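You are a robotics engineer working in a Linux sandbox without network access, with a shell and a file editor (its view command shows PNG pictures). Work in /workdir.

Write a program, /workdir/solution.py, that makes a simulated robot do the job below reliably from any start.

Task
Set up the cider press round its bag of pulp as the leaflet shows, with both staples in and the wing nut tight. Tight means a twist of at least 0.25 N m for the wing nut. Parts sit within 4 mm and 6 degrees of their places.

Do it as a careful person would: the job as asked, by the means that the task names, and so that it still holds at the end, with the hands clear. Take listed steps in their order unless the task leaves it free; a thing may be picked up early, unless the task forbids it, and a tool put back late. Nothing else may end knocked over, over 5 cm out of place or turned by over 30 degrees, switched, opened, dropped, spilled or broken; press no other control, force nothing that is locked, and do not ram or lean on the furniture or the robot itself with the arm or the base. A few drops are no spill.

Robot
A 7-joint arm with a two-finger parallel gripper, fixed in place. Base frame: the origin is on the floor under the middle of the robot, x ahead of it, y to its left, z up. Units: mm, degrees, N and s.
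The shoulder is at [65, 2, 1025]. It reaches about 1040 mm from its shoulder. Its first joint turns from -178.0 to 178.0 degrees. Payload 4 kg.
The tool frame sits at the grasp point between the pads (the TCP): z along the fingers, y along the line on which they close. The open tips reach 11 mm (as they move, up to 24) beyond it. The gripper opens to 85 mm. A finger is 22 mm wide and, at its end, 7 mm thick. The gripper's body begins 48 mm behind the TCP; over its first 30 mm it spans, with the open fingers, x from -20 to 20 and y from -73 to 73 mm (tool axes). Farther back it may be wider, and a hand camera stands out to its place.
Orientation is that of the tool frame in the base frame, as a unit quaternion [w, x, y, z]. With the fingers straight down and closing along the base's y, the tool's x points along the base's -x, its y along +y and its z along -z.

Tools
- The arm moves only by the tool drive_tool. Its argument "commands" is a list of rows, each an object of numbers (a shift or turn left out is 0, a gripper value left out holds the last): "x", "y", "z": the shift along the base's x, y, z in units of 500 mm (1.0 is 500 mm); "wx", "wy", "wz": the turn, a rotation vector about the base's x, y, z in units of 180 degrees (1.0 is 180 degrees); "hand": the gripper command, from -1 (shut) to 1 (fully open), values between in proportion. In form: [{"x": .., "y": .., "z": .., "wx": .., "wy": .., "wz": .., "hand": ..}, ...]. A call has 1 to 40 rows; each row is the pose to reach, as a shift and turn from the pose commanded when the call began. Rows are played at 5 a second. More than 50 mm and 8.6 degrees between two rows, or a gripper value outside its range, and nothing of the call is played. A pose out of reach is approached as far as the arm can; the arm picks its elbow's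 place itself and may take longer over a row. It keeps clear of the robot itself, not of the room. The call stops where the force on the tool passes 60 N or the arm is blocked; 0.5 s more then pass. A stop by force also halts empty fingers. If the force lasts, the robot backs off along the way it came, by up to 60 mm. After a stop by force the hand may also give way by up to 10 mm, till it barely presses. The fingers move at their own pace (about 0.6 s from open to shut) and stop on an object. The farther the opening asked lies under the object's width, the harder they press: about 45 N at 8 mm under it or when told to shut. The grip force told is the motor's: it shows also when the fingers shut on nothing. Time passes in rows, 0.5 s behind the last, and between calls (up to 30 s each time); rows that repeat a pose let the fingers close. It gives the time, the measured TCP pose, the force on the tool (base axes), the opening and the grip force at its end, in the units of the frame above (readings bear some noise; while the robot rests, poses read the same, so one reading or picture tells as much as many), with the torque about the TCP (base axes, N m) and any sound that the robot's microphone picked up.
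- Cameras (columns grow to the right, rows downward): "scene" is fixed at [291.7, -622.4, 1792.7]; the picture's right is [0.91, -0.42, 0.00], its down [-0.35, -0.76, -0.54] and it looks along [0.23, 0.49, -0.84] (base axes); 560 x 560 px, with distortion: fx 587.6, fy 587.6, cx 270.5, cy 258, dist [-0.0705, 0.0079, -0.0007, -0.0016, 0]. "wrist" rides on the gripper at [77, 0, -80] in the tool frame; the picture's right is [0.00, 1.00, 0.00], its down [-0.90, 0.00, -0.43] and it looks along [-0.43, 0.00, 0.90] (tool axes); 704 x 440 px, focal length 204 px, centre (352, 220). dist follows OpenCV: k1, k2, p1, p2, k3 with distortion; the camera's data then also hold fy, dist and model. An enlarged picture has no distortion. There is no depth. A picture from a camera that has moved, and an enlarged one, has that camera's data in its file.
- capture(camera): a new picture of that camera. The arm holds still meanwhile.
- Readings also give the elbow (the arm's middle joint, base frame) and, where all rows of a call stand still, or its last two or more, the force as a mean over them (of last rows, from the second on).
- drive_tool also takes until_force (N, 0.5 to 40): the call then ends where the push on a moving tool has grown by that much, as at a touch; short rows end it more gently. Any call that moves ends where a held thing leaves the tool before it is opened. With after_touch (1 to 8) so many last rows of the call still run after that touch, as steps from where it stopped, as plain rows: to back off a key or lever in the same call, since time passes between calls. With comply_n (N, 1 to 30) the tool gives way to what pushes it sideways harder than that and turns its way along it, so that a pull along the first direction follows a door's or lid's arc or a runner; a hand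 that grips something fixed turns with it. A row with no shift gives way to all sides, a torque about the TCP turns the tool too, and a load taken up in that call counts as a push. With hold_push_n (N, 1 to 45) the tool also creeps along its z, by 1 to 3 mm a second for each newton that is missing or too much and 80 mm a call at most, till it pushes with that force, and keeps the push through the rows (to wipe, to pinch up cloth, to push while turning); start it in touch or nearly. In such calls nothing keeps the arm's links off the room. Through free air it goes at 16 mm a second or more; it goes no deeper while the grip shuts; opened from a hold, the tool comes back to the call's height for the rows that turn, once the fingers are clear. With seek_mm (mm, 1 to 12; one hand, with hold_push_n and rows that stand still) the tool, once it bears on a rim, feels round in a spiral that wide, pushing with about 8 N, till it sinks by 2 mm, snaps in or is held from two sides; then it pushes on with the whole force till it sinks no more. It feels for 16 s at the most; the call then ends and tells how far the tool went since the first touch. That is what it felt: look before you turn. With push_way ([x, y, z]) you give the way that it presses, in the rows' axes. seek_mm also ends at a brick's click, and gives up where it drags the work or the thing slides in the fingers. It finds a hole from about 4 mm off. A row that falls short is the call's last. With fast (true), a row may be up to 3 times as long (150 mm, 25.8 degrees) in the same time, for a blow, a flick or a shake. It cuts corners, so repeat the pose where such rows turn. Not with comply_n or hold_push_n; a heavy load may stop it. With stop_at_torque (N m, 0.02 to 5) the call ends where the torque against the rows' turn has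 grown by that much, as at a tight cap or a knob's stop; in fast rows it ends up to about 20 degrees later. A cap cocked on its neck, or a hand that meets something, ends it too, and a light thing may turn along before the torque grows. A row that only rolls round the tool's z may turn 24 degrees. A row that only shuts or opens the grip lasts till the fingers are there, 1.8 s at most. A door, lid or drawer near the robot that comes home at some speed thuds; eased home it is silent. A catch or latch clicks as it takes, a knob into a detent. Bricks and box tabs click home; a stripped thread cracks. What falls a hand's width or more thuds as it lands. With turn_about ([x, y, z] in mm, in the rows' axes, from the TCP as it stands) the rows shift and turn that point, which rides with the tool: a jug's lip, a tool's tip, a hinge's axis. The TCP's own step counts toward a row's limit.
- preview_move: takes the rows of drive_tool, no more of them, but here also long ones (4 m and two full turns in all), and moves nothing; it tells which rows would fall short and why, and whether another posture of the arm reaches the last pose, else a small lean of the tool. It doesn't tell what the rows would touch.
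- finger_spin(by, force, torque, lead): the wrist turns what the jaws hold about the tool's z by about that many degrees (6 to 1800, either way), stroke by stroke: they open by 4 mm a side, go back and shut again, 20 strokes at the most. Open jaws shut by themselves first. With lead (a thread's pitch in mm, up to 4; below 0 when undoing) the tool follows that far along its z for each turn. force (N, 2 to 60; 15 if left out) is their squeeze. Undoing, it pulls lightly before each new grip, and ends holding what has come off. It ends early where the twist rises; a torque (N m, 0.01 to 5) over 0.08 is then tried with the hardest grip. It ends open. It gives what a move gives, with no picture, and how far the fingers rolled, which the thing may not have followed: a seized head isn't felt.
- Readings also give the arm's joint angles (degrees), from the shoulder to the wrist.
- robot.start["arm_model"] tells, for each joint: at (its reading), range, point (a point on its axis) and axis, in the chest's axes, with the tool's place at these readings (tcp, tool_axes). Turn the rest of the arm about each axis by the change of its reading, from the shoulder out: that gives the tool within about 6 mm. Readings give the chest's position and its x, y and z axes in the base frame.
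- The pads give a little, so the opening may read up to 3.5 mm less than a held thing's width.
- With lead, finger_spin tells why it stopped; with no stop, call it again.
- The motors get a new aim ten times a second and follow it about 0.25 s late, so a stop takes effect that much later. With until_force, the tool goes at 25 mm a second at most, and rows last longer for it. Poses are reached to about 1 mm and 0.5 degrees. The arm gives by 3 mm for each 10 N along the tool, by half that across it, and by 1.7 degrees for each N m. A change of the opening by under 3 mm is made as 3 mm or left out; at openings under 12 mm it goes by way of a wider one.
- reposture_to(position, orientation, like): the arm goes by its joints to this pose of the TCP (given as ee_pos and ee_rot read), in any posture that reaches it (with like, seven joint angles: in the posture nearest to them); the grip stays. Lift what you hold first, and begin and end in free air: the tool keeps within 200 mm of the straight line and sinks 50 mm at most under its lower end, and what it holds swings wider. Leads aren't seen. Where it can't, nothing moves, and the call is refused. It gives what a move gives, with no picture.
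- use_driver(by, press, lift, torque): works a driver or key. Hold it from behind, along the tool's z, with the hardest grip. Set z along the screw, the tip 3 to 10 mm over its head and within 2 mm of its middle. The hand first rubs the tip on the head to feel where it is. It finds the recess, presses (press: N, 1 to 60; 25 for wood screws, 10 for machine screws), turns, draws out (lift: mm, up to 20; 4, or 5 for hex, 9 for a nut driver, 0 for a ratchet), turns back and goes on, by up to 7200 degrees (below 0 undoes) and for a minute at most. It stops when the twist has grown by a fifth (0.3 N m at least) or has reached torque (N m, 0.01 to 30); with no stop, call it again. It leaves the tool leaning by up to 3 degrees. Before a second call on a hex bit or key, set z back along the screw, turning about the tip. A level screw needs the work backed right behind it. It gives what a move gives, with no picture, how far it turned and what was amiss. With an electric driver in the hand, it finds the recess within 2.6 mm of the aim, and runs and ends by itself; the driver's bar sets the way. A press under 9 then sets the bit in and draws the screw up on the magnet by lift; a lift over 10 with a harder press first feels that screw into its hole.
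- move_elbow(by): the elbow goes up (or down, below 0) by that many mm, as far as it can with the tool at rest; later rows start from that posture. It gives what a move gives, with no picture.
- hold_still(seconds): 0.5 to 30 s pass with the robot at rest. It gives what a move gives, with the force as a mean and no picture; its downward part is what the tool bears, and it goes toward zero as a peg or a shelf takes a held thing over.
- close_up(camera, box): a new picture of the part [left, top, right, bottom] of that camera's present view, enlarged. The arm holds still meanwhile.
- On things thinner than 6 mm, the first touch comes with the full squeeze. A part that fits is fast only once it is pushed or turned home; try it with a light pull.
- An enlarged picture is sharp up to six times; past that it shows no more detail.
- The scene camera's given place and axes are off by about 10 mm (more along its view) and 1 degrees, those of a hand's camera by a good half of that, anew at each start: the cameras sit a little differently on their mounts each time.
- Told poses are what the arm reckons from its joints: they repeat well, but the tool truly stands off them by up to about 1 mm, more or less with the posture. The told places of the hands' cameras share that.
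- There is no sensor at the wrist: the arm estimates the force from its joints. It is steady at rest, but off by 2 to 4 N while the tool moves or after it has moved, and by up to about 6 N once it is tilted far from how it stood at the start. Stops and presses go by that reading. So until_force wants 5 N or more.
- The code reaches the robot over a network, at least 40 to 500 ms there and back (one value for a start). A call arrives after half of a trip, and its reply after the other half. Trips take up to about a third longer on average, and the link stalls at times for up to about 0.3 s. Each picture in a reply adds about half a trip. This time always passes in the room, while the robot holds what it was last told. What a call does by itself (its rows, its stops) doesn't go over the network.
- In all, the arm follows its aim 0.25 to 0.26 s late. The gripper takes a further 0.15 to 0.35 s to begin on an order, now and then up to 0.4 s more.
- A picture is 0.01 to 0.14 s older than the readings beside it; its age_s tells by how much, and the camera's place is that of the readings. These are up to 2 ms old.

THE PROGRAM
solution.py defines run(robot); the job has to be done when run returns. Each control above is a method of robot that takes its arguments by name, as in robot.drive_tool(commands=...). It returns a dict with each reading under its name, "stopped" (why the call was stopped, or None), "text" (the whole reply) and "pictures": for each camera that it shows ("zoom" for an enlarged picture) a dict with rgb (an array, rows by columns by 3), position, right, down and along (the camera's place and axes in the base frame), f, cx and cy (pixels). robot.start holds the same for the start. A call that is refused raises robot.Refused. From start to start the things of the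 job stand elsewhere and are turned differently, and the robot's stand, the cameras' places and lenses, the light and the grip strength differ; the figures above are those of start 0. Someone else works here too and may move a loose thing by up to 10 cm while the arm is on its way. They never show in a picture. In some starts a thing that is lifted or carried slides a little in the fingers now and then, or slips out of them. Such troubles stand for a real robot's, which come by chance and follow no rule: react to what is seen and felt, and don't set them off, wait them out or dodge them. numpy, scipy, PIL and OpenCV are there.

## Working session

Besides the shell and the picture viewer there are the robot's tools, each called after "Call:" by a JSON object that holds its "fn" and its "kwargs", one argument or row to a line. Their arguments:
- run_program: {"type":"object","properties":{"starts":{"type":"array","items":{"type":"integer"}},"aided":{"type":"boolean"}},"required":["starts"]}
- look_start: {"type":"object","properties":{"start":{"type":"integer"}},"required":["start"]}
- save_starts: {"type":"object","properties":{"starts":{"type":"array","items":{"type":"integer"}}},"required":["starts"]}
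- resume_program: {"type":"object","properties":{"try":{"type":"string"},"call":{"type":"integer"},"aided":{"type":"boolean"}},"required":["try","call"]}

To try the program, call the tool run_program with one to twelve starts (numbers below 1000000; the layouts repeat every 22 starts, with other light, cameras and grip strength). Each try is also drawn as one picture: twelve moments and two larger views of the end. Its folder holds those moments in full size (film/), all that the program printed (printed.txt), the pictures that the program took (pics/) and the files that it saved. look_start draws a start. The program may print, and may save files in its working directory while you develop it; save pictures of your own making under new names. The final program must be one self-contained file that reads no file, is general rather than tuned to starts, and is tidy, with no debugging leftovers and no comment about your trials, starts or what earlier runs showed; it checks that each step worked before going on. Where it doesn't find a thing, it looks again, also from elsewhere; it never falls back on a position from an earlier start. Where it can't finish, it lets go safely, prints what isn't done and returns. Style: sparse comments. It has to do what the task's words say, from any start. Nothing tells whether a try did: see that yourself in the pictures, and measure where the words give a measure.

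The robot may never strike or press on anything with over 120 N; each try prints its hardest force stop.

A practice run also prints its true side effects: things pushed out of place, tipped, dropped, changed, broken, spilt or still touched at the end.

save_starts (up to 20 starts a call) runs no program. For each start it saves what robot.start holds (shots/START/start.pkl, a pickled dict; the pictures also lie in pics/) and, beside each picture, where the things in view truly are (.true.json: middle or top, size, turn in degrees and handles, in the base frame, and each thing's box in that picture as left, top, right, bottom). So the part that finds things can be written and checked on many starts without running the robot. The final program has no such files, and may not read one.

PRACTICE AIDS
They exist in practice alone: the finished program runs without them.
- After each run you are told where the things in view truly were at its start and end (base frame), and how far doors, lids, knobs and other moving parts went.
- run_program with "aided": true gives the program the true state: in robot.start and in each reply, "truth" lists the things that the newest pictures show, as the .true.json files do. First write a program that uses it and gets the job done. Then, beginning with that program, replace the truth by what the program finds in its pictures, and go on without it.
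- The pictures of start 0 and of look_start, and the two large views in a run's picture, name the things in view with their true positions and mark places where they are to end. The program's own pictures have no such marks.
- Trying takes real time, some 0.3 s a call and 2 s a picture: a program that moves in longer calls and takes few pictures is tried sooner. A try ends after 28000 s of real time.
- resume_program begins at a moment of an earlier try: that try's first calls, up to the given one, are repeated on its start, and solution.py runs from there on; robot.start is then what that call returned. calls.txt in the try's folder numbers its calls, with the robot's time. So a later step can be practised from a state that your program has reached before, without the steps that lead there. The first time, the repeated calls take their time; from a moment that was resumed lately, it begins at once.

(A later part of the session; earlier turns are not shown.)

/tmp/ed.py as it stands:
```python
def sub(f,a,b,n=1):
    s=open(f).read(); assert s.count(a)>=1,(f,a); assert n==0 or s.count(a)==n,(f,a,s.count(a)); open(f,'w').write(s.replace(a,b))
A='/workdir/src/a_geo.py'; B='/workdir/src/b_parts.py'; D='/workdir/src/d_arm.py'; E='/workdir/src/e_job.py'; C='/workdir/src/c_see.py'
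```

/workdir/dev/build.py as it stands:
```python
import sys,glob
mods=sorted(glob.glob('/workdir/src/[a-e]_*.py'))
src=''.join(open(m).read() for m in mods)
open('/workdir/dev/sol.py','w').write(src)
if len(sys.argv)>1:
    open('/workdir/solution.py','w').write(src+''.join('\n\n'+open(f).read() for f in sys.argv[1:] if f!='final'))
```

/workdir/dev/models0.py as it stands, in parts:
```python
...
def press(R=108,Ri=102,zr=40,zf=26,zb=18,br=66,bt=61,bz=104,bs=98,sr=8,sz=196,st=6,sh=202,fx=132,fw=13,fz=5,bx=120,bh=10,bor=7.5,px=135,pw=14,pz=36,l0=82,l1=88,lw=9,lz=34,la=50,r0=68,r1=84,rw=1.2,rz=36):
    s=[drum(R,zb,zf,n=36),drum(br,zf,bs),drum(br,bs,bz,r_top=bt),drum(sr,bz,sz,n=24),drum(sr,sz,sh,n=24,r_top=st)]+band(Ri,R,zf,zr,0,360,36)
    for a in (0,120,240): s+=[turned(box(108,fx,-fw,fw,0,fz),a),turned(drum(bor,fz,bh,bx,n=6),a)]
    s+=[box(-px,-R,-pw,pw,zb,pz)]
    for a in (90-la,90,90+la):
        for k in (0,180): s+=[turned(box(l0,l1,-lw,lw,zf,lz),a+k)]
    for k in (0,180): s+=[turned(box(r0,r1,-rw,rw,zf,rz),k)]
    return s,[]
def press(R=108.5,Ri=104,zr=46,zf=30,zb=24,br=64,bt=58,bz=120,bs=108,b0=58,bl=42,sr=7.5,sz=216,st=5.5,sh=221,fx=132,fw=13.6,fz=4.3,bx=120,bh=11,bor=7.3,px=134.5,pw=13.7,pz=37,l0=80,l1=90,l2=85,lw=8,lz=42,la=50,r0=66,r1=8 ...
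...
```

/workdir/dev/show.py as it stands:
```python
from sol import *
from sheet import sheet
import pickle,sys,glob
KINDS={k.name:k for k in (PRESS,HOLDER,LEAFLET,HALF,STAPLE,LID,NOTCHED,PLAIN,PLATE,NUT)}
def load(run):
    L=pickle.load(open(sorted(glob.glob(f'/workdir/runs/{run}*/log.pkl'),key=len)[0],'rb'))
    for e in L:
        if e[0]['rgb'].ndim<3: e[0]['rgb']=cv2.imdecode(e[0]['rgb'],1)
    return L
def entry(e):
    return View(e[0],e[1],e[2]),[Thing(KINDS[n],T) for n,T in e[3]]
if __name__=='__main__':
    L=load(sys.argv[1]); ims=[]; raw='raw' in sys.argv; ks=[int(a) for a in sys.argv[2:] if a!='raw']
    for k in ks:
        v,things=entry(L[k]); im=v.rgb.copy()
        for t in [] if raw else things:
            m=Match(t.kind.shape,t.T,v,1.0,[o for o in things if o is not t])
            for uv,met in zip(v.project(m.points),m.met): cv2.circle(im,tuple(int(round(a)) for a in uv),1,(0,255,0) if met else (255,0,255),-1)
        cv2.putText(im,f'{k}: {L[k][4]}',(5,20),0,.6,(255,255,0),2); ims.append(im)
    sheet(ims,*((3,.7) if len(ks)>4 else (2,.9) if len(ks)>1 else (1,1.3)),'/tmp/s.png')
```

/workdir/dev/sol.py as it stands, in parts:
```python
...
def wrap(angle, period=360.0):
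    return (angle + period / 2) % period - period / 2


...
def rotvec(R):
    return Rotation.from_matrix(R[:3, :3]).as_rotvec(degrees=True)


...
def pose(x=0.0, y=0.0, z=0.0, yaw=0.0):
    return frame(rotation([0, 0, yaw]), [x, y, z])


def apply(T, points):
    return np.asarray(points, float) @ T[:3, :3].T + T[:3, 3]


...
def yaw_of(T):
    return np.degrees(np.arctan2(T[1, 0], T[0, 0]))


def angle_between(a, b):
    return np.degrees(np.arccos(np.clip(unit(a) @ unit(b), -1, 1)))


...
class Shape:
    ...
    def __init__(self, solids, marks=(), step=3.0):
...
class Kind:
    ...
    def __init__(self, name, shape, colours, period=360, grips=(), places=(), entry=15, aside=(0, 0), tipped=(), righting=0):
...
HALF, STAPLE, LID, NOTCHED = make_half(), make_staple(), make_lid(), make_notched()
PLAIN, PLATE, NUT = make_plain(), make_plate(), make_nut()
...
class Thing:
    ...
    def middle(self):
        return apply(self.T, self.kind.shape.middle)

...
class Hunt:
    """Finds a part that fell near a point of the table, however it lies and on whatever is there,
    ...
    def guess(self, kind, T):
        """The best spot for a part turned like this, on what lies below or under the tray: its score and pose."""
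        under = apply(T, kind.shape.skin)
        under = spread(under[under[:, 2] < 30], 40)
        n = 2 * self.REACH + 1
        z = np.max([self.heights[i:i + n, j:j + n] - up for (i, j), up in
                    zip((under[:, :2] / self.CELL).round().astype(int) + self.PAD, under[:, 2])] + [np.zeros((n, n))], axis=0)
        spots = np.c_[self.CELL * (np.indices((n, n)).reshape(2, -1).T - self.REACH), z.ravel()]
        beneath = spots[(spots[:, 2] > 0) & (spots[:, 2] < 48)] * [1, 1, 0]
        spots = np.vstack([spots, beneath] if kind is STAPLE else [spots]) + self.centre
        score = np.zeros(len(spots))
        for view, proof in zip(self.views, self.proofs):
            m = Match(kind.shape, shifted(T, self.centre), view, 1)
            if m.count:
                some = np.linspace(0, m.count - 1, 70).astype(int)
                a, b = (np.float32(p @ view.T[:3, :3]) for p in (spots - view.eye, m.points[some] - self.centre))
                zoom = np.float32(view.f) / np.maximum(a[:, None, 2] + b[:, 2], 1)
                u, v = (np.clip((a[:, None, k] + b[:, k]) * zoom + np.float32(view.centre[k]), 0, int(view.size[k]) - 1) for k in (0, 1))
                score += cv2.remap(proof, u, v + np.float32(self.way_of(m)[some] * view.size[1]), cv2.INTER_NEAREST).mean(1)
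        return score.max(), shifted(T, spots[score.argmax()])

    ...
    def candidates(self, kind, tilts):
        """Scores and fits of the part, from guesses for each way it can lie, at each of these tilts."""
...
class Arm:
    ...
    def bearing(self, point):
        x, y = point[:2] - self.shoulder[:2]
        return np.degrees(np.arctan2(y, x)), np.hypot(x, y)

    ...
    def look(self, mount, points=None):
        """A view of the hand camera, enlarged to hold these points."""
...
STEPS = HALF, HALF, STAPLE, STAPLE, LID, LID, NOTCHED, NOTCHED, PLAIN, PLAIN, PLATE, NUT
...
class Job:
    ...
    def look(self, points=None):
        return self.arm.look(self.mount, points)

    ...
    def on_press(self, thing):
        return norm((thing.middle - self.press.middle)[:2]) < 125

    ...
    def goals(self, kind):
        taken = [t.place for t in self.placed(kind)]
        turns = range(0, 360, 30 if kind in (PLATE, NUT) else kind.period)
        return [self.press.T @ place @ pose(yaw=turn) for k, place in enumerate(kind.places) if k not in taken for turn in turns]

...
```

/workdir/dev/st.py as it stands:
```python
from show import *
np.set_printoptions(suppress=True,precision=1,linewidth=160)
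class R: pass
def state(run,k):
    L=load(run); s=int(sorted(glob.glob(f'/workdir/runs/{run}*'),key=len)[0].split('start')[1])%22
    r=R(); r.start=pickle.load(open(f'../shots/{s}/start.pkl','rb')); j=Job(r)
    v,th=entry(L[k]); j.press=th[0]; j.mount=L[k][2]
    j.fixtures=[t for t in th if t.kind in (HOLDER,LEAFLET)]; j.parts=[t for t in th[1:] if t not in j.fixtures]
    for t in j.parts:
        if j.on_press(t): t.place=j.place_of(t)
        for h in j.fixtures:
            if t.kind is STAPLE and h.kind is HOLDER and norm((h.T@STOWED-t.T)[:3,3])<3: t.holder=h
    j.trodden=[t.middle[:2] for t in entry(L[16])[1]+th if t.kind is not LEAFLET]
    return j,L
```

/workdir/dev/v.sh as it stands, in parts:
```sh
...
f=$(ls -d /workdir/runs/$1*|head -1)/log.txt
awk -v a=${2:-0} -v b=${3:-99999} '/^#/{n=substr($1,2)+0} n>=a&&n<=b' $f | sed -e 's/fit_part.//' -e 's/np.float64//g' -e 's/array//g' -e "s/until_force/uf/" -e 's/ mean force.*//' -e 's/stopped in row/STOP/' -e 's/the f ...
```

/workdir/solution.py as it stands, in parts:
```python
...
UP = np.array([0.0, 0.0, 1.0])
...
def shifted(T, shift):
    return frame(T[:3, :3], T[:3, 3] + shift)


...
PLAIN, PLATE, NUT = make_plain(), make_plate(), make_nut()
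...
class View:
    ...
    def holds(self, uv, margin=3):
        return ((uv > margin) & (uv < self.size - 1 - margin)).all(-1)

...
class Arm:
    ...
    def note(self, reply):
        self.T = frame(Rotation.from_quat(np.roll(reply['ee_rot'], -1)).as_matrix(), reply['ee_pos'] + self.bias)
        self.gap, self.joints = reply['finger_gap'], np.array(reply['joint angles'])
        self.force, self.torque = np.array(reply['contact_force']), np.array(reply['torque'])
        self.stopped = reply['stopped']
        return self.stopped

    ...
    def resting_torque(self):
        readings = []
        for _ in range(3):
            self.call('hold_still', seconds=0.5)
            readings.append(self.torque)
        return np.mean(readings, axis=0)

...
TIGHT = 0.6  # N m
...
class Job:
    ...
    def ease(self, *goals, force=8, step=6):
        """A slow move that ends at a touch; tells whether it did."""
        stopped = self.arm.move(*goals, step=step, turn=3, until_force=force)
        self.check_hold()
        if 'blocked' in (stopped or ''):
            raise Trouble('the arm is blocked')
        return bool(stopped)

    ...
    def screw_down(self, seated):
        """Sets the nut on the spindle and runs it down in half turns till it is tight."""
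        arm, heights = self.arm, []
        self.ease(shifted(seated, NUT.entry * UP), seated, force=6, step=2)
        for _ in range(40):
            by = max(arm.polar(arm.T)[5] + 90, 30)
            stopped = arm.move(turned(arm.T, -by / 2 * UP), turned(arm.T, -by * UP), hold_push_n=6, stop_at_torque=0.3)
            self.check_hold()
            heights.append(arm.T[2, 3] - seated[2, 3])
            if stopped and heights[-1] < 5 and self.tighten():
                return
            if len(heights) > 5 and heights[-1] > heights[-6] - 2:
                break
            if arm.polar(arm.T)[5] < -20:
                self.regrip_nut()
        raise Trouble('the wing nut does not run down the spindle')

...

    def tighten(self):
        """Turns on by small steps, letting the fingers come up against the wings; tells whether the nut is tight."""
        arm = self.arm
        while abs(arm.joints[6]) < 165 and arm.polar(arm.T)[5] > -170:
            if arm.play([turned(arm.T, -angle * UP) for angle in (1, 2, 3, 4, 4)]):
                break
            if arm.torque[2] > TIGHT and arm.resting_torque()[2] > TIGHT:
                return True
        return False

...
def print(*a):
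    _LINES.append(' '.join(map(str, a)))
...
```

```bash
cd /workdir/dev; for r in 026_start60 026_start80 026_start1 026_start66; do echo == $r; grep "screw_down\|tighten" ../runs/$r/log.txt | tail -14 | sed -e 's/.*screw_down//' -e 's/mean force.*//' -e 's/  */ /g' | cut -c1-200; done
```

```text
== 026_start60
/tighten n5 p[564.7 50. 976.1] F[-1.2 -0.1 0. ] M[0.05, -0.13, 0.45] gap 30.1 gf 25.6 q[ 19 30 22 80 -10 71 -50] 
/tighten n5 p[564.6 50.4 976.1] F[-1.4 -1.1 0.8] M[0.11, -0.08, 0.36] gap 30.4 gf 26.0 q[ 20 30 22 80 -11 71 -54] 
/tighten n5 p[564.6 50.4 976. ] F[-0.5 -0.7 1.2] M[0.1, -0.09, 0.44] gap 31.1 gf 26.2 q[ 20 30 23 80 -11 71 -58] 
/tighten n5 p[564.6 50.5 976. ] F[ 0.9 -0.5 -0.6] M[0.09, 0.14, 0.31] gap 31.5 gf 25.8 q[ 21 31 24 80 -12 71 -62] 
/tighten n5 p[564.6 50.5 976. ] F[ 0.2 -1.8 0.2] M[0.23, 0.16, 0.29] gap 31.5 gf 25.5 q[ 22 31 25 80 -12 71 -66] 
/tighten n5 p[564.7 50.5 975.9] F[-0.9 -1.3 -1.1] M[0.21, 0.17, 0.23] gap 31.8 gf 25.6 q[ 22 31 26 80 -13 72 -69] 
/tighten n5 p[564.7 50.4 975.9] F[-0.2 -0.8 -0.2] M[0.15, 0.19, 0.89] gap 31.8 gf 25.0 q[ 22 31 27 80 -13 72 -71] 
/tighten n0 {'seconds': 0.5} p[564.7 50.4 975.9] F[-1.2 -0.4 1.1] M[0.14, 0.18, 0.65] gap 31.8 gf 26.1 q[ 22 31 27 80 -13 72 -72] 
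/tighten n0 {'seconds': 0.5} p[564.7 50.4 975.9] F[-2.6 -0.4 0.2] M[0.04, -0.56, 0.5] gap 31.8 gf 26.4 q[ 22 31 27 80 -13 72 -72] 
/tighten n0 {'seconds': 0.5} p[564.7 50.4 975.9] F[-0.2 -0.3 -0.4] M[0.15, 0.18, 0.42] gap 31.8 gf 25.8 q[ 22 31 27 80 -13 72 -72] 
/tighten n5 p[564.7 50.4 975.9] F[-2.4 -2.6 2.5] M[0.45, 0.07, 1.16] gap 32.5 gf 25.5 q[ 23 31 28 80 -14 72 -75] 
/tighten n0 {'seconds': 0.5} p[564.7 50.4 975.9] F[-3.2 -1.9 1.5] M[0.24, -0.43, 0.86] gap 32.5 gf 26.0 q[ 23 31 28 80 -14 72 -75] 
/tighten n0 {'seconds': 0.5} p[564.7 50.4 975.9] F[-2.6 -2. 0.4] M[0.21, -0.8, 0.65] gap 31.8 gf 25.8 q[ 23 31 28 80 -14 72 -75] 
/tighten n0 {'seconds': 0.5} p[564.7 50.4 975.9] F[-1.9 -2.1 0.4] M[0.27, -0.73, 0.56] gap 31.8 gf 26.0 q[ 23 31 28 80 -14 72 -75] 
== 026_start80
/tighten n5 p[363.4 435.2 974.7] F[ 0.8 -0.9 -2.4] M[0.03, 0.17, 0.46] gap 31.6 gf 40.9 q[ 63 33 14 75 -7 72 -72] 
/tighten n5 p[364.3 434.9 974.6] F[ 0.7 -2.3 -2. ] M[0.38, 0.1, 0.37] gap 32.0 gf 40.4 q[ 64 33 14 75 -7 72 -76] 
/tighten n5 p[364. 434.9 974.5] F[ 1.4 -0.7 -1.5] M[-0.48, 0.55, 0.76] gap 32.0 gf 40.3 q[ 64 33 15 75 -8 72 -79] 
/tighten n0 {'seconds': 0.5} p[364. 434.9 974.5] F[ 1.7 -0.4 -3.8] M[0.16, 0.1, 0.43] gap 32.0 gf 40.9 q[ 64 33 15 75 -8 73 -79] 
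/tighten n0 {'seconds': 0.5} p[364. 434.9 974.5] F[ 1.6 -0.9 -3.8] M[0.39, -0.13, 0.39] gap 32.0 gf 41.0 q[ 64 33 15 75 -8 73 -79] 
/tighten n0 {'seconds': 0.5} p[364. 434.9 974.4] F[ 0.2 -2.2 -3. ] M[0.28, -0.09, 0.31] gap 32.0 gf 41.1 q[ 64 33 15 75 -8 73 -79] 
/tighten n5 p[364.1 434.9 974.4] F[ 2.4 1. -3.2] M[-0.42, 0.54, 1.2] gap 32.0 gf 40.7 q[ 64 33 16 75 -8 73 -82] 
/tighten n0 {'seconds': 0.5} p[364.1 434.9 974.5] F[ 0.9 -0.6 -2.9] M[0.13, -0.03, 0.61] gap 32.0 gf 41.2 q[ 64 33 16 75 -8 73 -82] 
/tighten n0 {'seconds': 0.5} p[364.1 434.9 974.6] F[-0.2 -1.4 -2.8] M[0.29, -0.32, 0.52] gap 32.0 gf 41.4 q[ 64 33 16 75 -8 73 -82] 
/tighten n0 {'seconds': 0.5} p[364.1 434.9 974.6] F[ 0.1 -0.4 -2.6] M[-0.58, 0.57, 0.58] gap 32.0 gf 40.5 q[ 64 33 16 75 -8 73 -83] 
/tighten n5 p[364.1 434.9 974.7] F[ 1.5 -0.5 -2.4] M[0.12, -0.44, 1.25] gap 32.0 gf 40.8 q[ 65 33 17 75 -9 73 -85] 
/tighten n0 {'seconds': 0.5} p[364.1 434.9 974.6] F[ 2. 0.3 -2. ] M[-0.44, 0.73, 1.02] gap 32.0 gf 41.4 q[ 65 33 17 75 -9 73 -86] 
/tighten n0 {'seconds': 0.5} p[364.1 434.9 974.6] F[ 2.1 1. -2.8] M[-0.42, 0.6, 0.7] gap 32.0 gf 40.9 q[ 65 33 17 75 -9 73 -86] 
/tighten n0 {'seconds': 0.5} p[364.1 434.9 974.6] F[ 1.6 0.9 -1.4] M[-0.5, 0.69, 0.64] gap 32.0 gf 40.7 q[ 65 33 17 75 -9 73 -86] 
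== 026_start1
/tighten n0 {'seconds': 0.5} p[514.6 50.2 973.7] F[-1.2 4.8 -0.6] M[-0.16, -0.53, 0.33] gap 32.0 gf 39.8 q[ 28 25 30 91 -12 67 -82] 
/tighten n0 {'seconds': 0.5} p[514.6 50.2 973.8] F[0.9 4.6 0.2] M[-0.01, 0.41, 0.29] gap 32.0 gf 40.2 q[ 28 25 30 91 -12 67 -82] 
/tighten n5 p[514.7 50.2 973.8] F[0.7 4. 0.2] M[0.08, 0.63, 0.76] gap 32.0 gf 40.1 q[ 28 25 31 91 -12 67 -85] 
/tighten n0 {'seconds': 0.5} p[514.7 50.2 973.8] F[-1.6 4.9 -0.3] M[-0.34, -0.54, 0.64] gap 32.0 gf 39.7 q[ 28 25 31 91 -12 67 -85] 
/tighten n0 {'seconds': 0.5} p[514.7 50.2 973.8] F[ 0.6 4.5 -0.1] M[0.1, 0.64, 0.55] gap 32.0 gf 40.0 q[ 28 25 31 91 -12 67 -86] 
/tighten n0 {'seconds': 0.5} p[514.7 50.2 973.8] F[-1.6 5.1 -0.3] M[-0.31, -0.56, 0.45] gap 32.0 gf 40.0 q[ 28 25 31 91 -12 67 -86] 
/tighten n5 p[514.7 50.3 973.8] F[-0.1 3.7 1.7] M[0.32, 0.68, 1.16] gap 32.0 gf 40.0 q[ 29 25 32 91 -13 67 -89] 
/tighten n0 {'seconds': 0.5} p[514.6 50.3 973.7] F[-0.3 4. 1.7] M[0.35, 0.63, 0.95] gap 32.0 gf 40.0 q[ 29 25 32 91 -13 67 -89] 
/tighten n0 {'seconds': 0.5} p[514.6 50.3 973.7] F[-0.6 4.6 0.1] M[-0.2, -0.35, 0.47] gap 32.0 gf 39.6 q[ 29 25 32 91 -13 67 -89] 
/tighten n0 {'seconds': 0.5} p[514.7 50.3 973.7] F[0.4 4.9 0.1] M[-0.12, 0.06, 0.38] gap 32.0 gf 39.6 q[ 29 25 32 91 -13 67 -89] 
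/tighten n5 p[514.7 50.2 973.7] F[-0.4 1.8 -0.2] M[0.42, 0.27, 1.12] gap 32.3 gf 39.9 q[ 29 26 33 91 -13 68 -92] 
/tighten n0 {'seconds': 0.5} p[514.7 50.3 973.7] F[-2.8 2.5 -0.1] M[0.42, -0.3, 1.23] gap 32.0 gf 39.7 q[ 29 26 33 91 -13 68 -92] 
/tighten n0 {'seconds': 0.5} p[514.7 50.3 973.7] F[-2.2 2.8 0. ] M[0.12, -0.29, 0.68] gap 32.0 gf 39.9 q[ 29 26 33 91 -13 68 -92] 
/tighten n0 {'seconds': 0.5} p[514.7 50.3 973.7] F[-3.3 3.4 -0.1] M[-0.09, -0.81, 0.74] gap 32.0 gf 40.5 q[ 29 26 33 91 -13 68 -92] 
== 026_start66
/tighten n5 p[614.5 -50.5 975.6] F[-0.1 -1.1 0.4] M[0.11, 0.0, 0.29] gap 31.2 gf 38.1 q[ 4 36 17 70 -9 74 -24] 
/tighten n5 p[614.6 -50.5 975.6] F[ 0.8 -0.4 0.6] M[0.1, 0.0, 0.12] gap 30.8 gf 35.9 q[ 4 36 18 70 -10 74 -27] 
/tighten n5 p[614.5 -50.5 975.7] F[-0.5 -0.6 1. ] M[0.04, -0.1, -0.06] gap 30.0 gf 33.0 q[ 5 36 19 70 -10 75 -31] 
/tighten n5 p[614.4 -50.4 975.7] F[ 0.1 -1.5 0.2] M[0.17, -0.15, 0.43] gap 29.6 gf 40.4 q[ 6 36 19 70 -11 75 -34] 
/tighten n5 p[614.5 -50.4 975.7] F[-0.6 -2.2 0.4] M[0.34, -0.17, 0.5] gap 29.6 gf 40.5 q[ 6 36 20 69 -11 75 -38] 
/tighten n5 p[614.5 -50.4 975.7] F[-1. -1.7 0.4] M[0.3, -0.11, 0.67] gap 29.6 gf 40.1 q[ 7 37 21 69 -12 75 -41] 
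/tighten n0 {'seconds': 0.5} p[614.5 -50.4 975.7] F[-0.2 -0.9 1.6] M[0.05, 0.41, 0.31] gap 29.6 gf 40.0 q[ 7 37 21 69 -12 75 -41] 
/tighten n0 {'seconds': 0.5} p[614.5 -50.4 975.6] F[ 0.8 -1.2 0.4] M[-0.02, 0.51, 0.39] gap 29.6 gf 40.4 q[ 7 37 21 69 -12 75 -42] 
/tighten n0 {'seconds': 0.5} p[614.5 -50.4 975.6] F[ 0.2 -1.9 0.2] M[0.22, -0.14, 0.53] gap 29.6 gf 40.1 q[ 7 37 21 69 -12 75 -42] 
/tighten n5 p[614.5 -50.3 975.6] F[ 0.1 -1.7 1.9] M[0.06, 0.59, 0.55] gap 29.6 gf 40.7 q[ 7 37 22 69 -12 75 -45] 
/tighten n5 p[614.5 -50.3 975.6] F[-0.1 -1.9 2.3] M[0.11, 0.51, 0.72] gap 29.6 gf 40.6 q[ 8 37 23 69 -13 76 -48] 
/tighten n0 {'seconds': 0.5} p[614.5 -50.3 975.6] F[ 0.4 -2.3 0.7] M[0.14, -0.13, 0.67] gap 29.6 gf 40.4 q[ 8 37 23 69 -13 76 -48] 
/tighten n0 {'seconds': 0.5} p[614.5 -50.3 975.6] F[-0.2 -1.8 2.2] M[0.21, 0.4, 0.59] gap 29.6 gf 41.1 q[ 8 37 23 69 -13 76 -49] 
/tighten n0 {'seconds': 0.5} p[614.2 -50.3 975.4] F[-0.2 -2.1 0.7] M[0.17, -0.24, 0.59] gap 29.6 gf 40.5 q[ 8 37 23 69 -13 76 -49] 
```

```bash
cd /workdir/dev; python3 build.py final; python3 -m pyflakes ../solution.py 2>&1 | head; python3 - <<'EOF'
import ast,re,collections
src=open('/workdir/solution.py').read(); tree=ast.parse(src)
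defs=[n.name for n in ast.walk(tree) if isinstance(n,(ast.FunctionDef,ast.ClassDef))]
consts=[t.id for n in tree.body if isinstance(n,ast.Assign) for x in n.targets for t in ast.walk(x) if isinstance(t,ast.Name)]
imports=[(a.asname or a.name) for n in tree.body if isinstance(n,(ast.Import,ast.ImportFrom)) for a in n.names]
for d in defs+consts+imports:
    if len(re.findall(r'\b'+d+r'\b',src))<2 and not d.startswith('__'): print('unused',d)
attrs=collections.Counter(n.attr for n in ast.walk(tree) if isinstance(n,ast.Attribute) and isinstance(n.ctx,ast.Load))
for a in {n.attr for n in ast.walk(tree) if isinstance(n,ast.Attribute) and isinstance(n.ctx,ast.Store)}:
    if not attrs[a]: print('attr never read',a)
for f in ast.walk(tree):
    if isinstance(f,ast.FunctionDef):
        loads={n.id for n in ast.walk(f) if isinstance(n,ast.Name) and isinstance(n.ctx,ast.Load)}
        for n in {n.id for n in ast.walk(f) if isinstance(n,ast.Name) and isinstance(n.ctx,ast.Store)}|{a.arg for a in f.args.args}:
            if n not in loads and n not in('_','self'): print('unused local',f.name,n)
print(len(src.split('\n')), max(map(len,src.split('\n'))), sum(len(l)>125 for l in src.split('\n')))
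EOF
grep -n "#" ../solution.py
```

```text
python3.13: No module named pyflakes
attr never read force
unused local guesses score
1845 137 8
14:# ---------------------------------------------------------------- geometry (mm, degrees, 4x4 poses)
194:# ---------------------------------------------------------------- the parts, the press and the hand
390:# ---------------------------------------------------------------- seeing
392:# How a fit may move a thing (three shifts, three turns): the spans it searches, then the spreads it allows.
829:# ---------------------------------------------------------------- the arm
1016:# ---------------------------------------------------------------- choosing a grip
1154:# ---------------------------------------------------------------- the job
1158:TIGHT = 0.6  # N m
1208:    # ---- finding things
1344:    # ---- checking the press
1390:    # ---- moving
1464:    # ---- choosing what to take and where to
1533:    # ---- taking and setting down
1722:    # ---- the wing nut
1760:    # ---- the whole job
```

```bash
cd /workdir/dev; python3 - <<'EOF'
import re,glob,pickle,numpy as np
for f in sorted(glob.glob('../runs/02[356]*/log.txt')):
    L=[l for l in open(f) if l.startswith('#') and 'screw_down' in l]
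    M=lambda l: float(re.search(r'M\[.*?, .*?, (.*?)\]',l).group(1))
    free=[M(l) for l in L if 'hold_push_n' in l and 'stopped' not in l]
    t=[l for l in L if '/tighten' in l]
    mv=[M(l) for l in t if 'seconds' not in l]; rest=[M(l) for l in t[-3:]]
    gf=re.search(r'gf (\S+)',t[-1]).group(1); gap=re.search(r'gap (\S+)',t[-1]).group(1)
    print(f.split('/')[2], 'free %.2f±%.2f n%d'%(np.mean(free),np.std(free),len(free)), 'steps',len(mv),'last',mv[-4:],'rest %.2f'%np.mean(rest),'gf',gf,'gap',gap)
L=pickle.load(open('../runs/026_start66/log.pkl','rb'))
print([t for t in L[-1][5] if 'nut' in t['name']])
EOF
cat ../runs/026_start66/printed.txt | tail -5; tail -5 ../runs/026_start66/calls.txt
```

```text
023_start14 free -0.14±0.08 n12 steps 12 last [0.82, 1.08, 1.29, 1.22] rest 0.77 gf 30.9 gap 31.9
023_start40 free 0.04±0.08 n12 steps 9 last [0.25, 0.72, 0.83, 1.01] rest 0.69 gf 25.5 gap 32.0
023_start41 free -0.05±0.08 n11 steps 80 last [0.1, 0.58, 0.97, 1.33] rest 1.05 gf 36.6 gap 32.1
023_start42 free 0.07±0.10 n12 steps 9 last [0.55, 0.59, 0.91, 1.08] rest 0.68 gf 37.3 gap 32.1
023_start43 free 0.09±0.07 n12 steps 9 last [0.34, 0.39, 0.7, 0.92] rest 0.65 gf 27.8 gap 31.9
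023_start45 free 0.13±0.07 n12 steps 8 last [0.41, 0.43, 0.72, 0.91] rest 0.78 gf 30.6 gap 32.0
023_start47 free 0.03±0.06 n12 steps 9 last [0.49, 0.6, 0.79, 0.95] rest 0.62 gf 23.8 gap 32.0
023_start51 free 0.14±0.06 n12 steps 17 last [0.59, 0.43, 0.48, 1.09] rest 0.69 gf 39.8 gap 31.9
023_start55 free -0.01±0.08 n12 steps 10 last [0.77, 0.65, 0.89, 1.13] rest 0.66 gf 25.8 gap 31.9
023_start57 free 0.14±0.04 n12 steps 10 last [0.47, 0.48, 0.69, 1.26] rest 0.87 gf 42.1 gap 32.0
023_start59 free 0.11±0.10 n10 steps 54 last [0.49, 0.57, 0.72, 0.86] rest 0.66 gf 38.2 gap 31.9
 [0 troubles]
319 837.9 s hold_still
320 839.9 s drive_tool
321 841.9 s drive_tool
322 843.6 s drive_tool
323 844.8 s drive_toolTraceback (most recent call last):
  File "<stdin>", line 8, in <module>
IndexError: list index out of range
```

```bash
cd /workdir/dev; python3 - <<'EOF'
import re,glob,pickle,numpy as np
for f in sorted(glob.glob('../runs/02[56]*/log.txt')):
    L=[l for l in open(f) if l.startswith('#') and 'screw_down' in l]
    M=lambda l: float(re.search(r'M\[.*?, .*?, (.*?)\]',l).group(1))
    free=[M(l) for l in L if 'hold_push_n' in l and 'stopped' not in l]
    t=[l for l in L if '/tighten' in l]
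    if not t: continue
    mv=[M(l) for l in t if 'seconds' not in l]; rest=[M(l) for l in t[-3:]]
    gf=re.search(r'gf (\S+)',t[-1]).group(1); gap=re.search(r'gap (\S+)',t[-1]).group(1)
    print(f.split('/')[2], 'free %.2f±%.2f n%d'%(np.mean(free),np.std(free),len(free)), 'steps',len(mv),'last',mv[-4:],'rest %.2f'%np.mean(rest),'gf',gf,'gap',gap)
L=pickle.load(open('../runs/026_start66/log.pkl','rb'))
print([t for t in L[-1][5] if 'nut' in t['name']])
EOF
grep "screw_down" ../runs/026_start66/log.txt | grep -v regrip | sed -e 's/.*screw_down//' -e 's/mean force.*//' -e 's/  */ /g' | cut -c1-220 | head -24
```

```text
025_start60 free 0.01±0.06 n12 steps 25 last [0.28, 0.59, 0.82, 0.87] rest 0.70 gf 25.6 gap 31.8
025_start61 free 0.20±0.06 n12 steps 8 last [0.38, 0.43, 0.71, 0.98] rest 0.81 gf 29.8 gap 32.1
025_start66 free 0.18±0.06 n12 steps 3 last [0.58, 0.59, 0.92] rest 0.62 gf 40.9 gap 29.6
025_start68 free 0.00±0.06 n12 steps 12 last [0.68, 0.87, 0.95, 1.24] rest 0.81 gf 23.0 gap 32.4
025_start70 free 0.02±0.07 n12 steps 17 last [0.35, 0.36, 0.95, 1.25] rest 0.66 gf 37.9 gap 31.9
025_start71 free 0.04±0.07 n11 steps 44 last [0.47, 0.45, 0.51, 0.87] rest 0.69 gf 35.2 gap 31.9
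025_start72 free 0.02±0.07 n12 steps 9 last [0.43, 0.39, 0.82, 1.01] rest 0.75 gf 38.7 gap 32.0
025_start74 free -0.01±0.05 n12 steps 11 last [0.41, 0.43, 0.81, 1.02] rest 0.67 gf 39.9 gap 32.0
025_start76 free 0.16±0.08 n12 steps 16 last [0.61, 0.41, 0.71, 1.21] rest 0.72 gf 43.5 gap 32.0
025_start78 free 0.11±0.08 n11 steps 49 last [0.5, 0.41, 0.91, 1.38] rest 0.81 gf 40.0 gap 32.0
025_start80 free 0.07±0.09 n12 steps 12 last [0.83, 0.89, 1.02, 1.36] rest 0.66 gf 40.4 gap 32.0
025_start9 free 0.06±0.05 n12 steps 9 last [0.37, 0.49, 0.82, 1.07] rest 0.65 gf 29.5 gap 32.0
026_start1 free 0.02±0.05 n12 steps 13 last [0.68, 0.76, 1.16, 1.12] rest 0.88 gf 40.5 gap 32.0
026_start4 free -0.03±0.09 n12 steps 12 last [0.66, 0.97, 1.04, 1.31] rest 0.77 gf 25.0 gap 32.5
026_start5 free 0.25±0.05 n12 steps 8 last [0.45, 0.39, 0.79, 1.07] rest 0.80 gf 24.9 gap 32.0
026_start60 free 0.03±0.06 n11 steps 82 last [0.29, 0.23, 0.89, 1.16] rest 0.69 gf 26.0 gap 31.8
026_start66 free 0.17±0.06 n12 steps 9 last [0.5, 0.67, 0.55, 0.72] rest 0.62 gf 40.5 gap 29.6
026_start80 free 0.09±0.11 n11 steps 36 last [0.37, 0.76, 1.2, 1.25] rest 0.79 gf 40.7 gap 32.0
[{'name': 'wing nut', 'centre': [615.0, -50.0, 991.0], 'size': [96.0, 32.0, 36.0], 'yaw': 0.0, 'tilt': 0, 'foot_top_z': [973.0, 1009.0]}]
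/ease n19 {'until_force': 6} p[615.1 -51. 985.9] F[-0.4 -1.6 0.5] M[0.1, -0.09, 0.24] gap 32.0 gf 41.4 q[-7 36 -2 67 1 76 5] stopped in row 14: the force on the tool changed by as much as was asked; the commanded pose no
 n19 {'hold_push_n': 6, 'stop_at_torque': 0.3} p[614.6 -51.4 985.4] F[-1.1 -0.9 3.8] M[0.12, -0.02, 0.16] gap 32.0 gf 40.5 q[ 6 37 20 67 -11 78 -82] 
 n29 {'hold_push_n': 6, 'stop_at_torque': 0.3} p[614.5 -50.3 985.6] F[-1.7 0. 6.2] M[0.11, -0.08, 0.18] gap 32.0 gf 40.8 q[ 7 37 23 67 -13 78 -81] 
 n29 {'hold_push_n': 6, 'stop_at_torque': 0.3} p[614.5 -51. 985.2] F[ 2. -2.6 5.3] M[0.09, 0.36, 0.11] gap 32.0 gf 40.5 q[ 8 37 25 67 -14 78 -80] 
 n29 {'hold_push_n': 6, 'stop_at_torque': 0.3} p[614.5 -50.3 984.5] F[-4.2 1.1 6.3] M[-0.13, -0.05, 0.23] gap 32.0 gf 40.9 q[ 9 38 27 67 -15 78 -80] 
 n29 {'hold_push_n': 6, 'stop_at_torque': 0.3} p[614.2 -50.5 984.2] F[ 0. -0.1 6.2] M[-0.09, 0.1, 0.19] gap 32.0 gf 41.1 q[ 10 37 28 68 -15 78 -79] 
 n29 {'hold_push_n': 6, 'stop_at_torque': 0.3} p[614.3 -50.3 982.2] F[ 1.7 -0.5 5.4] M[-0.04, -0.08, 0.13] gap 32.0 gf 41.3 q[ 10 38 29 68 -16 78 -79] 
 n29 {'hold_push_n': 6, 'stop_at_torque': 0.3} p[614.4 -50.9 981.1] F[-1.2 -1.4 7. ] M[-0.05, 0.22, 0.11] gap 32.0 gf 41.1 q[ 10 38 29 68 -16 78 -78] 
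 n29 {'hold_push_n': 6, 'stop_at_torque': 0.3} p[614.2 -50.9 979.8] F[-1.7 -2.1 5.7] M[0.06, 0.0, 0.23] gap 32.0 gf 41.4 q[ 11 38 30 68 -16 78 -78] 
 n29 {'hold_push_n': 6, 'stop_at_torque': 0.3} p[614.4 -50.9 980. ] F[0. 0.1 2.6] M[-0.11, -0.04, 0.2] gap 32.0 gf 40.4 q[-6 36 0 68 -1 75 40] stopped in row 9: the torque grew by the amount asked; the commanded pose is 
 n23 {'hold_push_n': 6, 'stop_at_torque': 0.3} p[614.5 -50.4 979.2] F[-0.2 -0.2 6.5] M[0.0, 0.06, 0.16] gap 32.0 gf 40.0 q[ 11 38 30 68 -17 78 -78] 
 n29 {'hold_push_n': 6, 'stop_at_torque': 0.3} p[614.4 -51.2 978.3] F[-1.6 -0.6 6.6] M[-0.03, 0.31, 0.28] gap 32.0 gf 40.7 q[ 11 38 30 68 -17 78 -78] 
 n29 {'hold_push_n': 6, 'stop_at_torque': 0.3} p[614.7 -50.6 976.8] F[-2.1 1.1 7.2] M[-0.1, 0.17, 0.13] gap 32.0 gf 40.7 q[ 11 38 30 68 -17 78 -78] 
 n29 {'hold_push_n': 6, 'stop_at_torque': 0.3} p[614.3 -50.9 976.1] F[-2.7 0.2 6.9] M[-0.1, -0.34, 0.08] gap 32.0 gf 40.8 q[ 11 38 30 68 -17 78 -78] 
 n29 {'hold_push_n': 6, 'stop_at_torque': 0.3} p[614.8 -50.7 975.6] F[ 1. -1.5 0. ] M[0.21, 0.06, 0.09] gap 32.0 gf 40.2 q[ 3 36 15 70 -8 74 -16] stopped in row 19: the torque grew by the amount asked; the commanded pose
/tighten n5 p[614.6 -50.6 975.6] F[-0.2 -1.3 0.7] M[0.12, 0.02, 0.4] gap 31.6 gf 39.8 q[ 3 36 16 70 -9 74 -20] 
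/tighten n5 p[614.5 -50.5 975.6] F[-0.1 -1.1 0.4] M[0.11, 0.0, 0.29] gap 31.2 gf 38.1 q[ 4 36 17 70 -9 74 -24] 
/tighten n5 p[614.6 -50.5 975.6] F[ 0.8 -0.4 0.6] M[0.1, 0.0, 0.12] gap 30.8 gf 35.9 q[ 4 36 18 70 -10 74 -27] 
/tighten n5 p[614.5 -50.5 975.7] F[-0.5 -0.6 1. ] M[0.04, -0.1, -0.06] gap 30.0 gf 33.0 q[ 5 36 19 70 -10 75 -31] 
/tighten n5 p[614.4 -50.4 975.7] F[ 0.1 -1.5 0.2] M[0.17, -0.15, 0.43] gap 29.6 gf 40.4 q[ 6 36 19 70 -11 75 -34] 
/tighten n5 p[614.5 -50.4 975.7] F[-0.6 -2.2 0.4] M[0.34, -0.17, 0.5] gap 29.6 gf 40.5 q[ 6 36 20 69 -11 75 -38] 
/tighten n5 p[614.5 -50.4 975.7] F[-1. -1.7 0.4] M[0.3, -0.11, 0.67] gap 29.6 gf 40.1 q[ 7 37 21 69 -12 75 -41] 
/tighten n0 {'seconds': 0.5} p[614.5 -50.4 975.7] F[-0.2 -0.9 1.6] M[0.05, 0.41, 0.31] gap 29.6 gf 40.0 q[ 7 37 21 69 -12 75 -41] 
/tighten n0 {'seconds': 0.5} p[614.5 -50.4 975.6] F[ 0.8 -1.2 0.4] M[-0.02, 0.51, 0.39] gap 29.6 gf 40.4 q[ 7 37 21 69 -12 75 -42] 
```

```bash
cd /workdir; cat > /tmp/e2.py <<'EOF'
exec(open('/tmp/ed.py').read())
sub(E,'TIGHT = 0.6  # N m','TIGHT = 0.55  # N m over the reading of a nut that runs freely')
sub(E,'''        self.ease(shifted(seated, NUT.entry * UP), seated, force=6, step=2)
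''','''        self.ease(shifted(seated, NUT.entry * UP), seated, force=6, step=2)
        idle = [arm.torque[2]]
''')
sub(E,'''            if stopped and heights[-1] < 5 and self.tighten():
                return
''','''            if not stopped:
                idle.append(arm.torque[2])
            elif heights[-1] < 5 and self.tighten(np.median(idle) + TIGHT):
                return
''')
sub(E,'''    def tighten(self):
        """Turns on by small steps, letting the fingers come up against the wings; tells whether the nut is tight."""''','''    def tighten(self, torque):
        """Turns on by small steps, letting the fingers come up against the wings; tells whether this torque holds."""''')
sub(E,'if arm.torque[2] > TIGHT and arm.resting_torque()[2] > TIGHT:','if arm.torque[2] > torque and arm.resting_torque()[2] > torque:')
sub(D,'''        self.force, self.torque = np.array(reply['contact_force']), np.array(reply['torque'])
        self.stopped = reply['stopped']
''','''        self.torque, self.stopped = np.array(reply['torque']), reply['stopped']
''')
EOF
python3 /tmp/e2.py; cd dev; python3 build.py final; awk 'length>124{print FILENAME":"FNR": "length}' ../src/*.py; awk 'length>124' ../src/*.py; grep -n "open(\|pickle\|truth\|print(" ../solution.py
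```

```text
../src/b_parts.py:22: 125
../src/c_see.py:394: 126
../src/c_see.py:405: 137
../src/c_see.py:423: 132
../src/c_see.py:425: 128
../src/e_job.py:239: 131
../src/e_job.py:315: 129
../src/e_job.py:353: 125
../src/e_job.py:460: 129
../src/e_job.py:505: 126
    def __init__(self, name, shape, colours, period=360, grips=(), places=(), entry=15, aside=(0, 0), tipped=(), righting=0):
                    zip((under[:, :2] / self.CELL).round().astype(int) + self.PAD, under[:, 2])] + [np.zeros((n, n))], axis=0)
                u, v = (np.clip((a[:, None, k] + b[:, k]) * zoom + np.float32(view.centre[k]), 0, int(view.size[k]) - 1) for k in (0, 1))
                guesses += [self.guess(kind, pose(yaw=yaw) @ leant) for yaw in np.arange(0, span, min(10, 300 / kind.shape.radius))]
                if len(kept) < 4 + len(tilts) and all(norm(rotvec(T @ inv(o))) > 12 or norm((T - o)[:3, 3]) > 20 for o in kept):
        return self.look(apply(pose(*spot, self.arm.bearing(spot)[0]), [[-deep, 0, 0], [deep, 0, 0], [0, wide, 0], [0, -wide, 0]]))
        likely = [shifted(goal, 12 * (kind is NUT) * UP) for goal in self.goals(kind) if yaw_of(goal) >= 0 or kind.period == 360]
            turn = max(angle_between(own[:3, 2], UP), abs(wrap(yaw_of(own), kind.period)) if kind not in (PLATE, NUT) else 0)
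        return [self.press.T @ place @ pose(yaw=turn) for k, place in enumerate(kind.places) if k not in taken for turn in turns]
        above = [t for t in self.parts if self.on_press(t) and STEPS.index(t.kind) > STEPS.index(kind) and kind is not STAPLE]
1846:        print(f'Stopped: {why}. Not fitted:', ', '.join(kind.name for kind in job.to_do()) or 'nothing')
```

```bash
cd /workdir; cat > /tmp/e3.py <<'EOF'
exec(open('/tmp/ed.py').read())
sub(B,'''    def __init__(self, name, shape, colours, period=360, grips=(), places=(), entry=15, aside=(0, 0), tipped=(), righting=0):
''','''    def __init__(self, name, shape, colours, period=360, grips=(), places=(), entry=15, aside=(0, 0), tipped=(),
                 righting=0):
''')
sub(C,'''        z = np.max([self.heights[i:i + n, j:j + n] - up for (i, j), up in
                    zip((under[:, :2] / self.CELL).round().astype(int) + self.PAD, under[:, 2])] + [np.zeros((n, n))], axis=0)
''','''        cells = (under[:, :2] / self.CELL).round().astype(int) + self.PAD
        z = np.max([self.heights[i:i + n, j:j + n] - up for (i, j), up in zip(cells, under[:, 2])], axis=0, initial=0)
''')
sub(C,'''                u, v = (np.clip((a[:, None, k] + b[:, k]) * zoom + np.float32(view.centre[k]), 0, int(view.size[k]) - 1) for k in (0, 1))
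''','''                u, v = (np.clip((a[:, None, k] + b[:, k]) * zoom + np.float32(view.centre[k]), 0, int(view.size[k]) - 1)
                        for k in (0, 1))
''')
sub(C,'''                guesses += [self.guess(kind, pose(yaw=yaw) @ leant) for yaw in np.arange(0, span, min(10, 300 / kind.shape.radius))]
''','''                yaws = np.arange(0, span, min(10, 300 / kind.shape.radius))
                guesses += [self.guess(kind, pose(yaw=yaw) @ leant) for yaw in yaws]
''')
sub(C,'''                if len(kept) < 4 + len(tilts) and all(norm(rotvec(T @ inv(o))) > 12 or norm((T - o)[:3, 3]) > 20 for o in kept):
''','''                if len(kept) < 4 + len(tilts) and all(norm(rotvec(T @ inv(o))) > 12 or norm((T - o)[:3, 3]) > 20
                                                      for o in kept):
''')
sub(E,'''        return self.look(apply(pose(*spot, self.arm.bearing(spot)[0]), [[-deep, 0, 0], [deep, 0, 0], [0, wide, 0], [0, -wide, 0]]))
''','''        cross = [[-deep, 0, 0], [deep, 0, 0], [0, wide, 0], [0, -wide, 0]]
        return self.look(apply(pose(*spot, self.arm.bearing(spot)[0]), cross))
''')
sub(E,'''        likely = [shifted(goal, 12 * (kind is NUT) * UP) for goal in self.goals(kind) if yaw_of(goal) >= 0 or kind.period == 360]
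''','''        likely = [shifted(goal, 12 * (kind is NUT) * UP) for goal in self.goals(kind)
                  if yaw_of(goal) >= 0 or kind.period == 360]
''')
sub(E,'''            turn = max(angle_between(own[:3, 2], UP), abs(wrap(yaw_of(own), kind.period)) if kind not in (PLATE, NUT) else 0)
''','''            askew = 0 if kind in (PLATE, NUT) else abs(wrap(yaw_of(own), kind.period))
            turn = max(angle_between(own[:3, 2], UP), askew)
''')
sub(E,'''        return [self.press.T @ place @ pose(yaw=turn) for k, place in enumerate(kind.places) if k not in taken for turn in turns]
''','''        free = [place for k, place in enumerate(kind.places) if k not in taken]
        return [self.press.T @ place @ pose(yaw=turn) for place in free for turn in turns]
''')
sub(E,'''        above = [t for t in self.parts if self.on_press(t) and STEPS.index(t.kind) > STEPS.index(kind) and kind is not STAPLE]
        if above:
''','''        above = [t for t in self.parts if self.on_press(t) and STEPS.index(t.kind) > STEPS.index(kind)]
        if above and kind is not STAPLE:
''')
EOF
python3 /tmp/e3.py; cd dev; python3 build.py final; python3 - <<'EOF'
import sys,time; sys.path.insert(0,'.')
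from st import *
L=load('026_start1')
ks=[i for i,e in enumerate(L) if 'hunt' in e[4]][:3]; print(ks,[L[k][4][:4] for k in ks])
vs=[entry(L[k])[0] for k in ks]; th=entry(L[ks[0]])[1]
tr=[t for t in L[ks[0]][5] if 'half' in t['name'] and 'basket' in t['name']]; print(tr)
c=np.array([*tr[0]['centre'][:2],740.])
t0=time.time(); r=Hunt(vs,c,th).candidates(HALF,[(0,0,0)]); print(sorted([(round(s,2),*t.middle.round()) for s,t in r])[-2:],time.time()-t0)
EOF
```

```text
[17, 18, 19] ['37 a', '39 a', '41 a']
[{'name': 'basket half', 'centre': [627.0, -72.0, 791.0], 'size': [77.0, 198.0, 102.0], 'yaw': 83.0, 'tilt': 0, 'foot_top_z': [740.0, 842.0]}, {'name': 'basket half', 'centre': [622.0, 237.0, 791.0], 'size': [77.0, 198.0, 102.0], 'yaw': 68.0, 'tilt': 0, 'foot_top_z': [740.0, 842.0]}]
[(np.float64(0.0), np.float64(705.0), np.float64(-30.0), np.float64(857.0)), (np.float64(0.02), np.float64(661.0), np.float64(-18.0), np.float64(853.0))] 10.874772071838379
```

```bash
cd /workdir/dev; python3 - <<'EOF'
import sys,time; sys.path.insert(0,'.')
from st import *
L=load('026_start1'); ks=[17,18,19]
vs=[entry(L[k])[0] for k in ks]; th=entry(L[16])[1]
th=[t for t in th if not (t.kind is HALF and t.middle[1]>100)]
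r=Hunt(vs,np.array([600,210,740.]),th).candidates(HALF,[(0,0,0)]); print(sorted([(round(float(s),2),*t.middle.round().tolist()) for s,t in r])[-2:])
EOF
cp ../solution.py /workdir/final_v1.py; md5sum ../solution.py; tail -16 ../solution.py
```

```text
[(0.67, 622.0, 239.0, 791.0), (0.77, 622.0, 239.0, 791.0)]
8c1e18099650efbbf274846ee313e1d9  ../solution.py
    def rise(self):
        self.go(self.aloft(self.arm.T))


def run(robot):
    job = Job(robot)
    try:
        job.find_press()
        job.survey()
        job.find_holders()
        job.work()
        job.rise()
    except Trouble as why:
        if job.press:
            job.withdraw()
        print(f'Stopped: {why}. Not fitted:', ', '.join(kind.name for kind in job.to_do()) or 'nothing')
```

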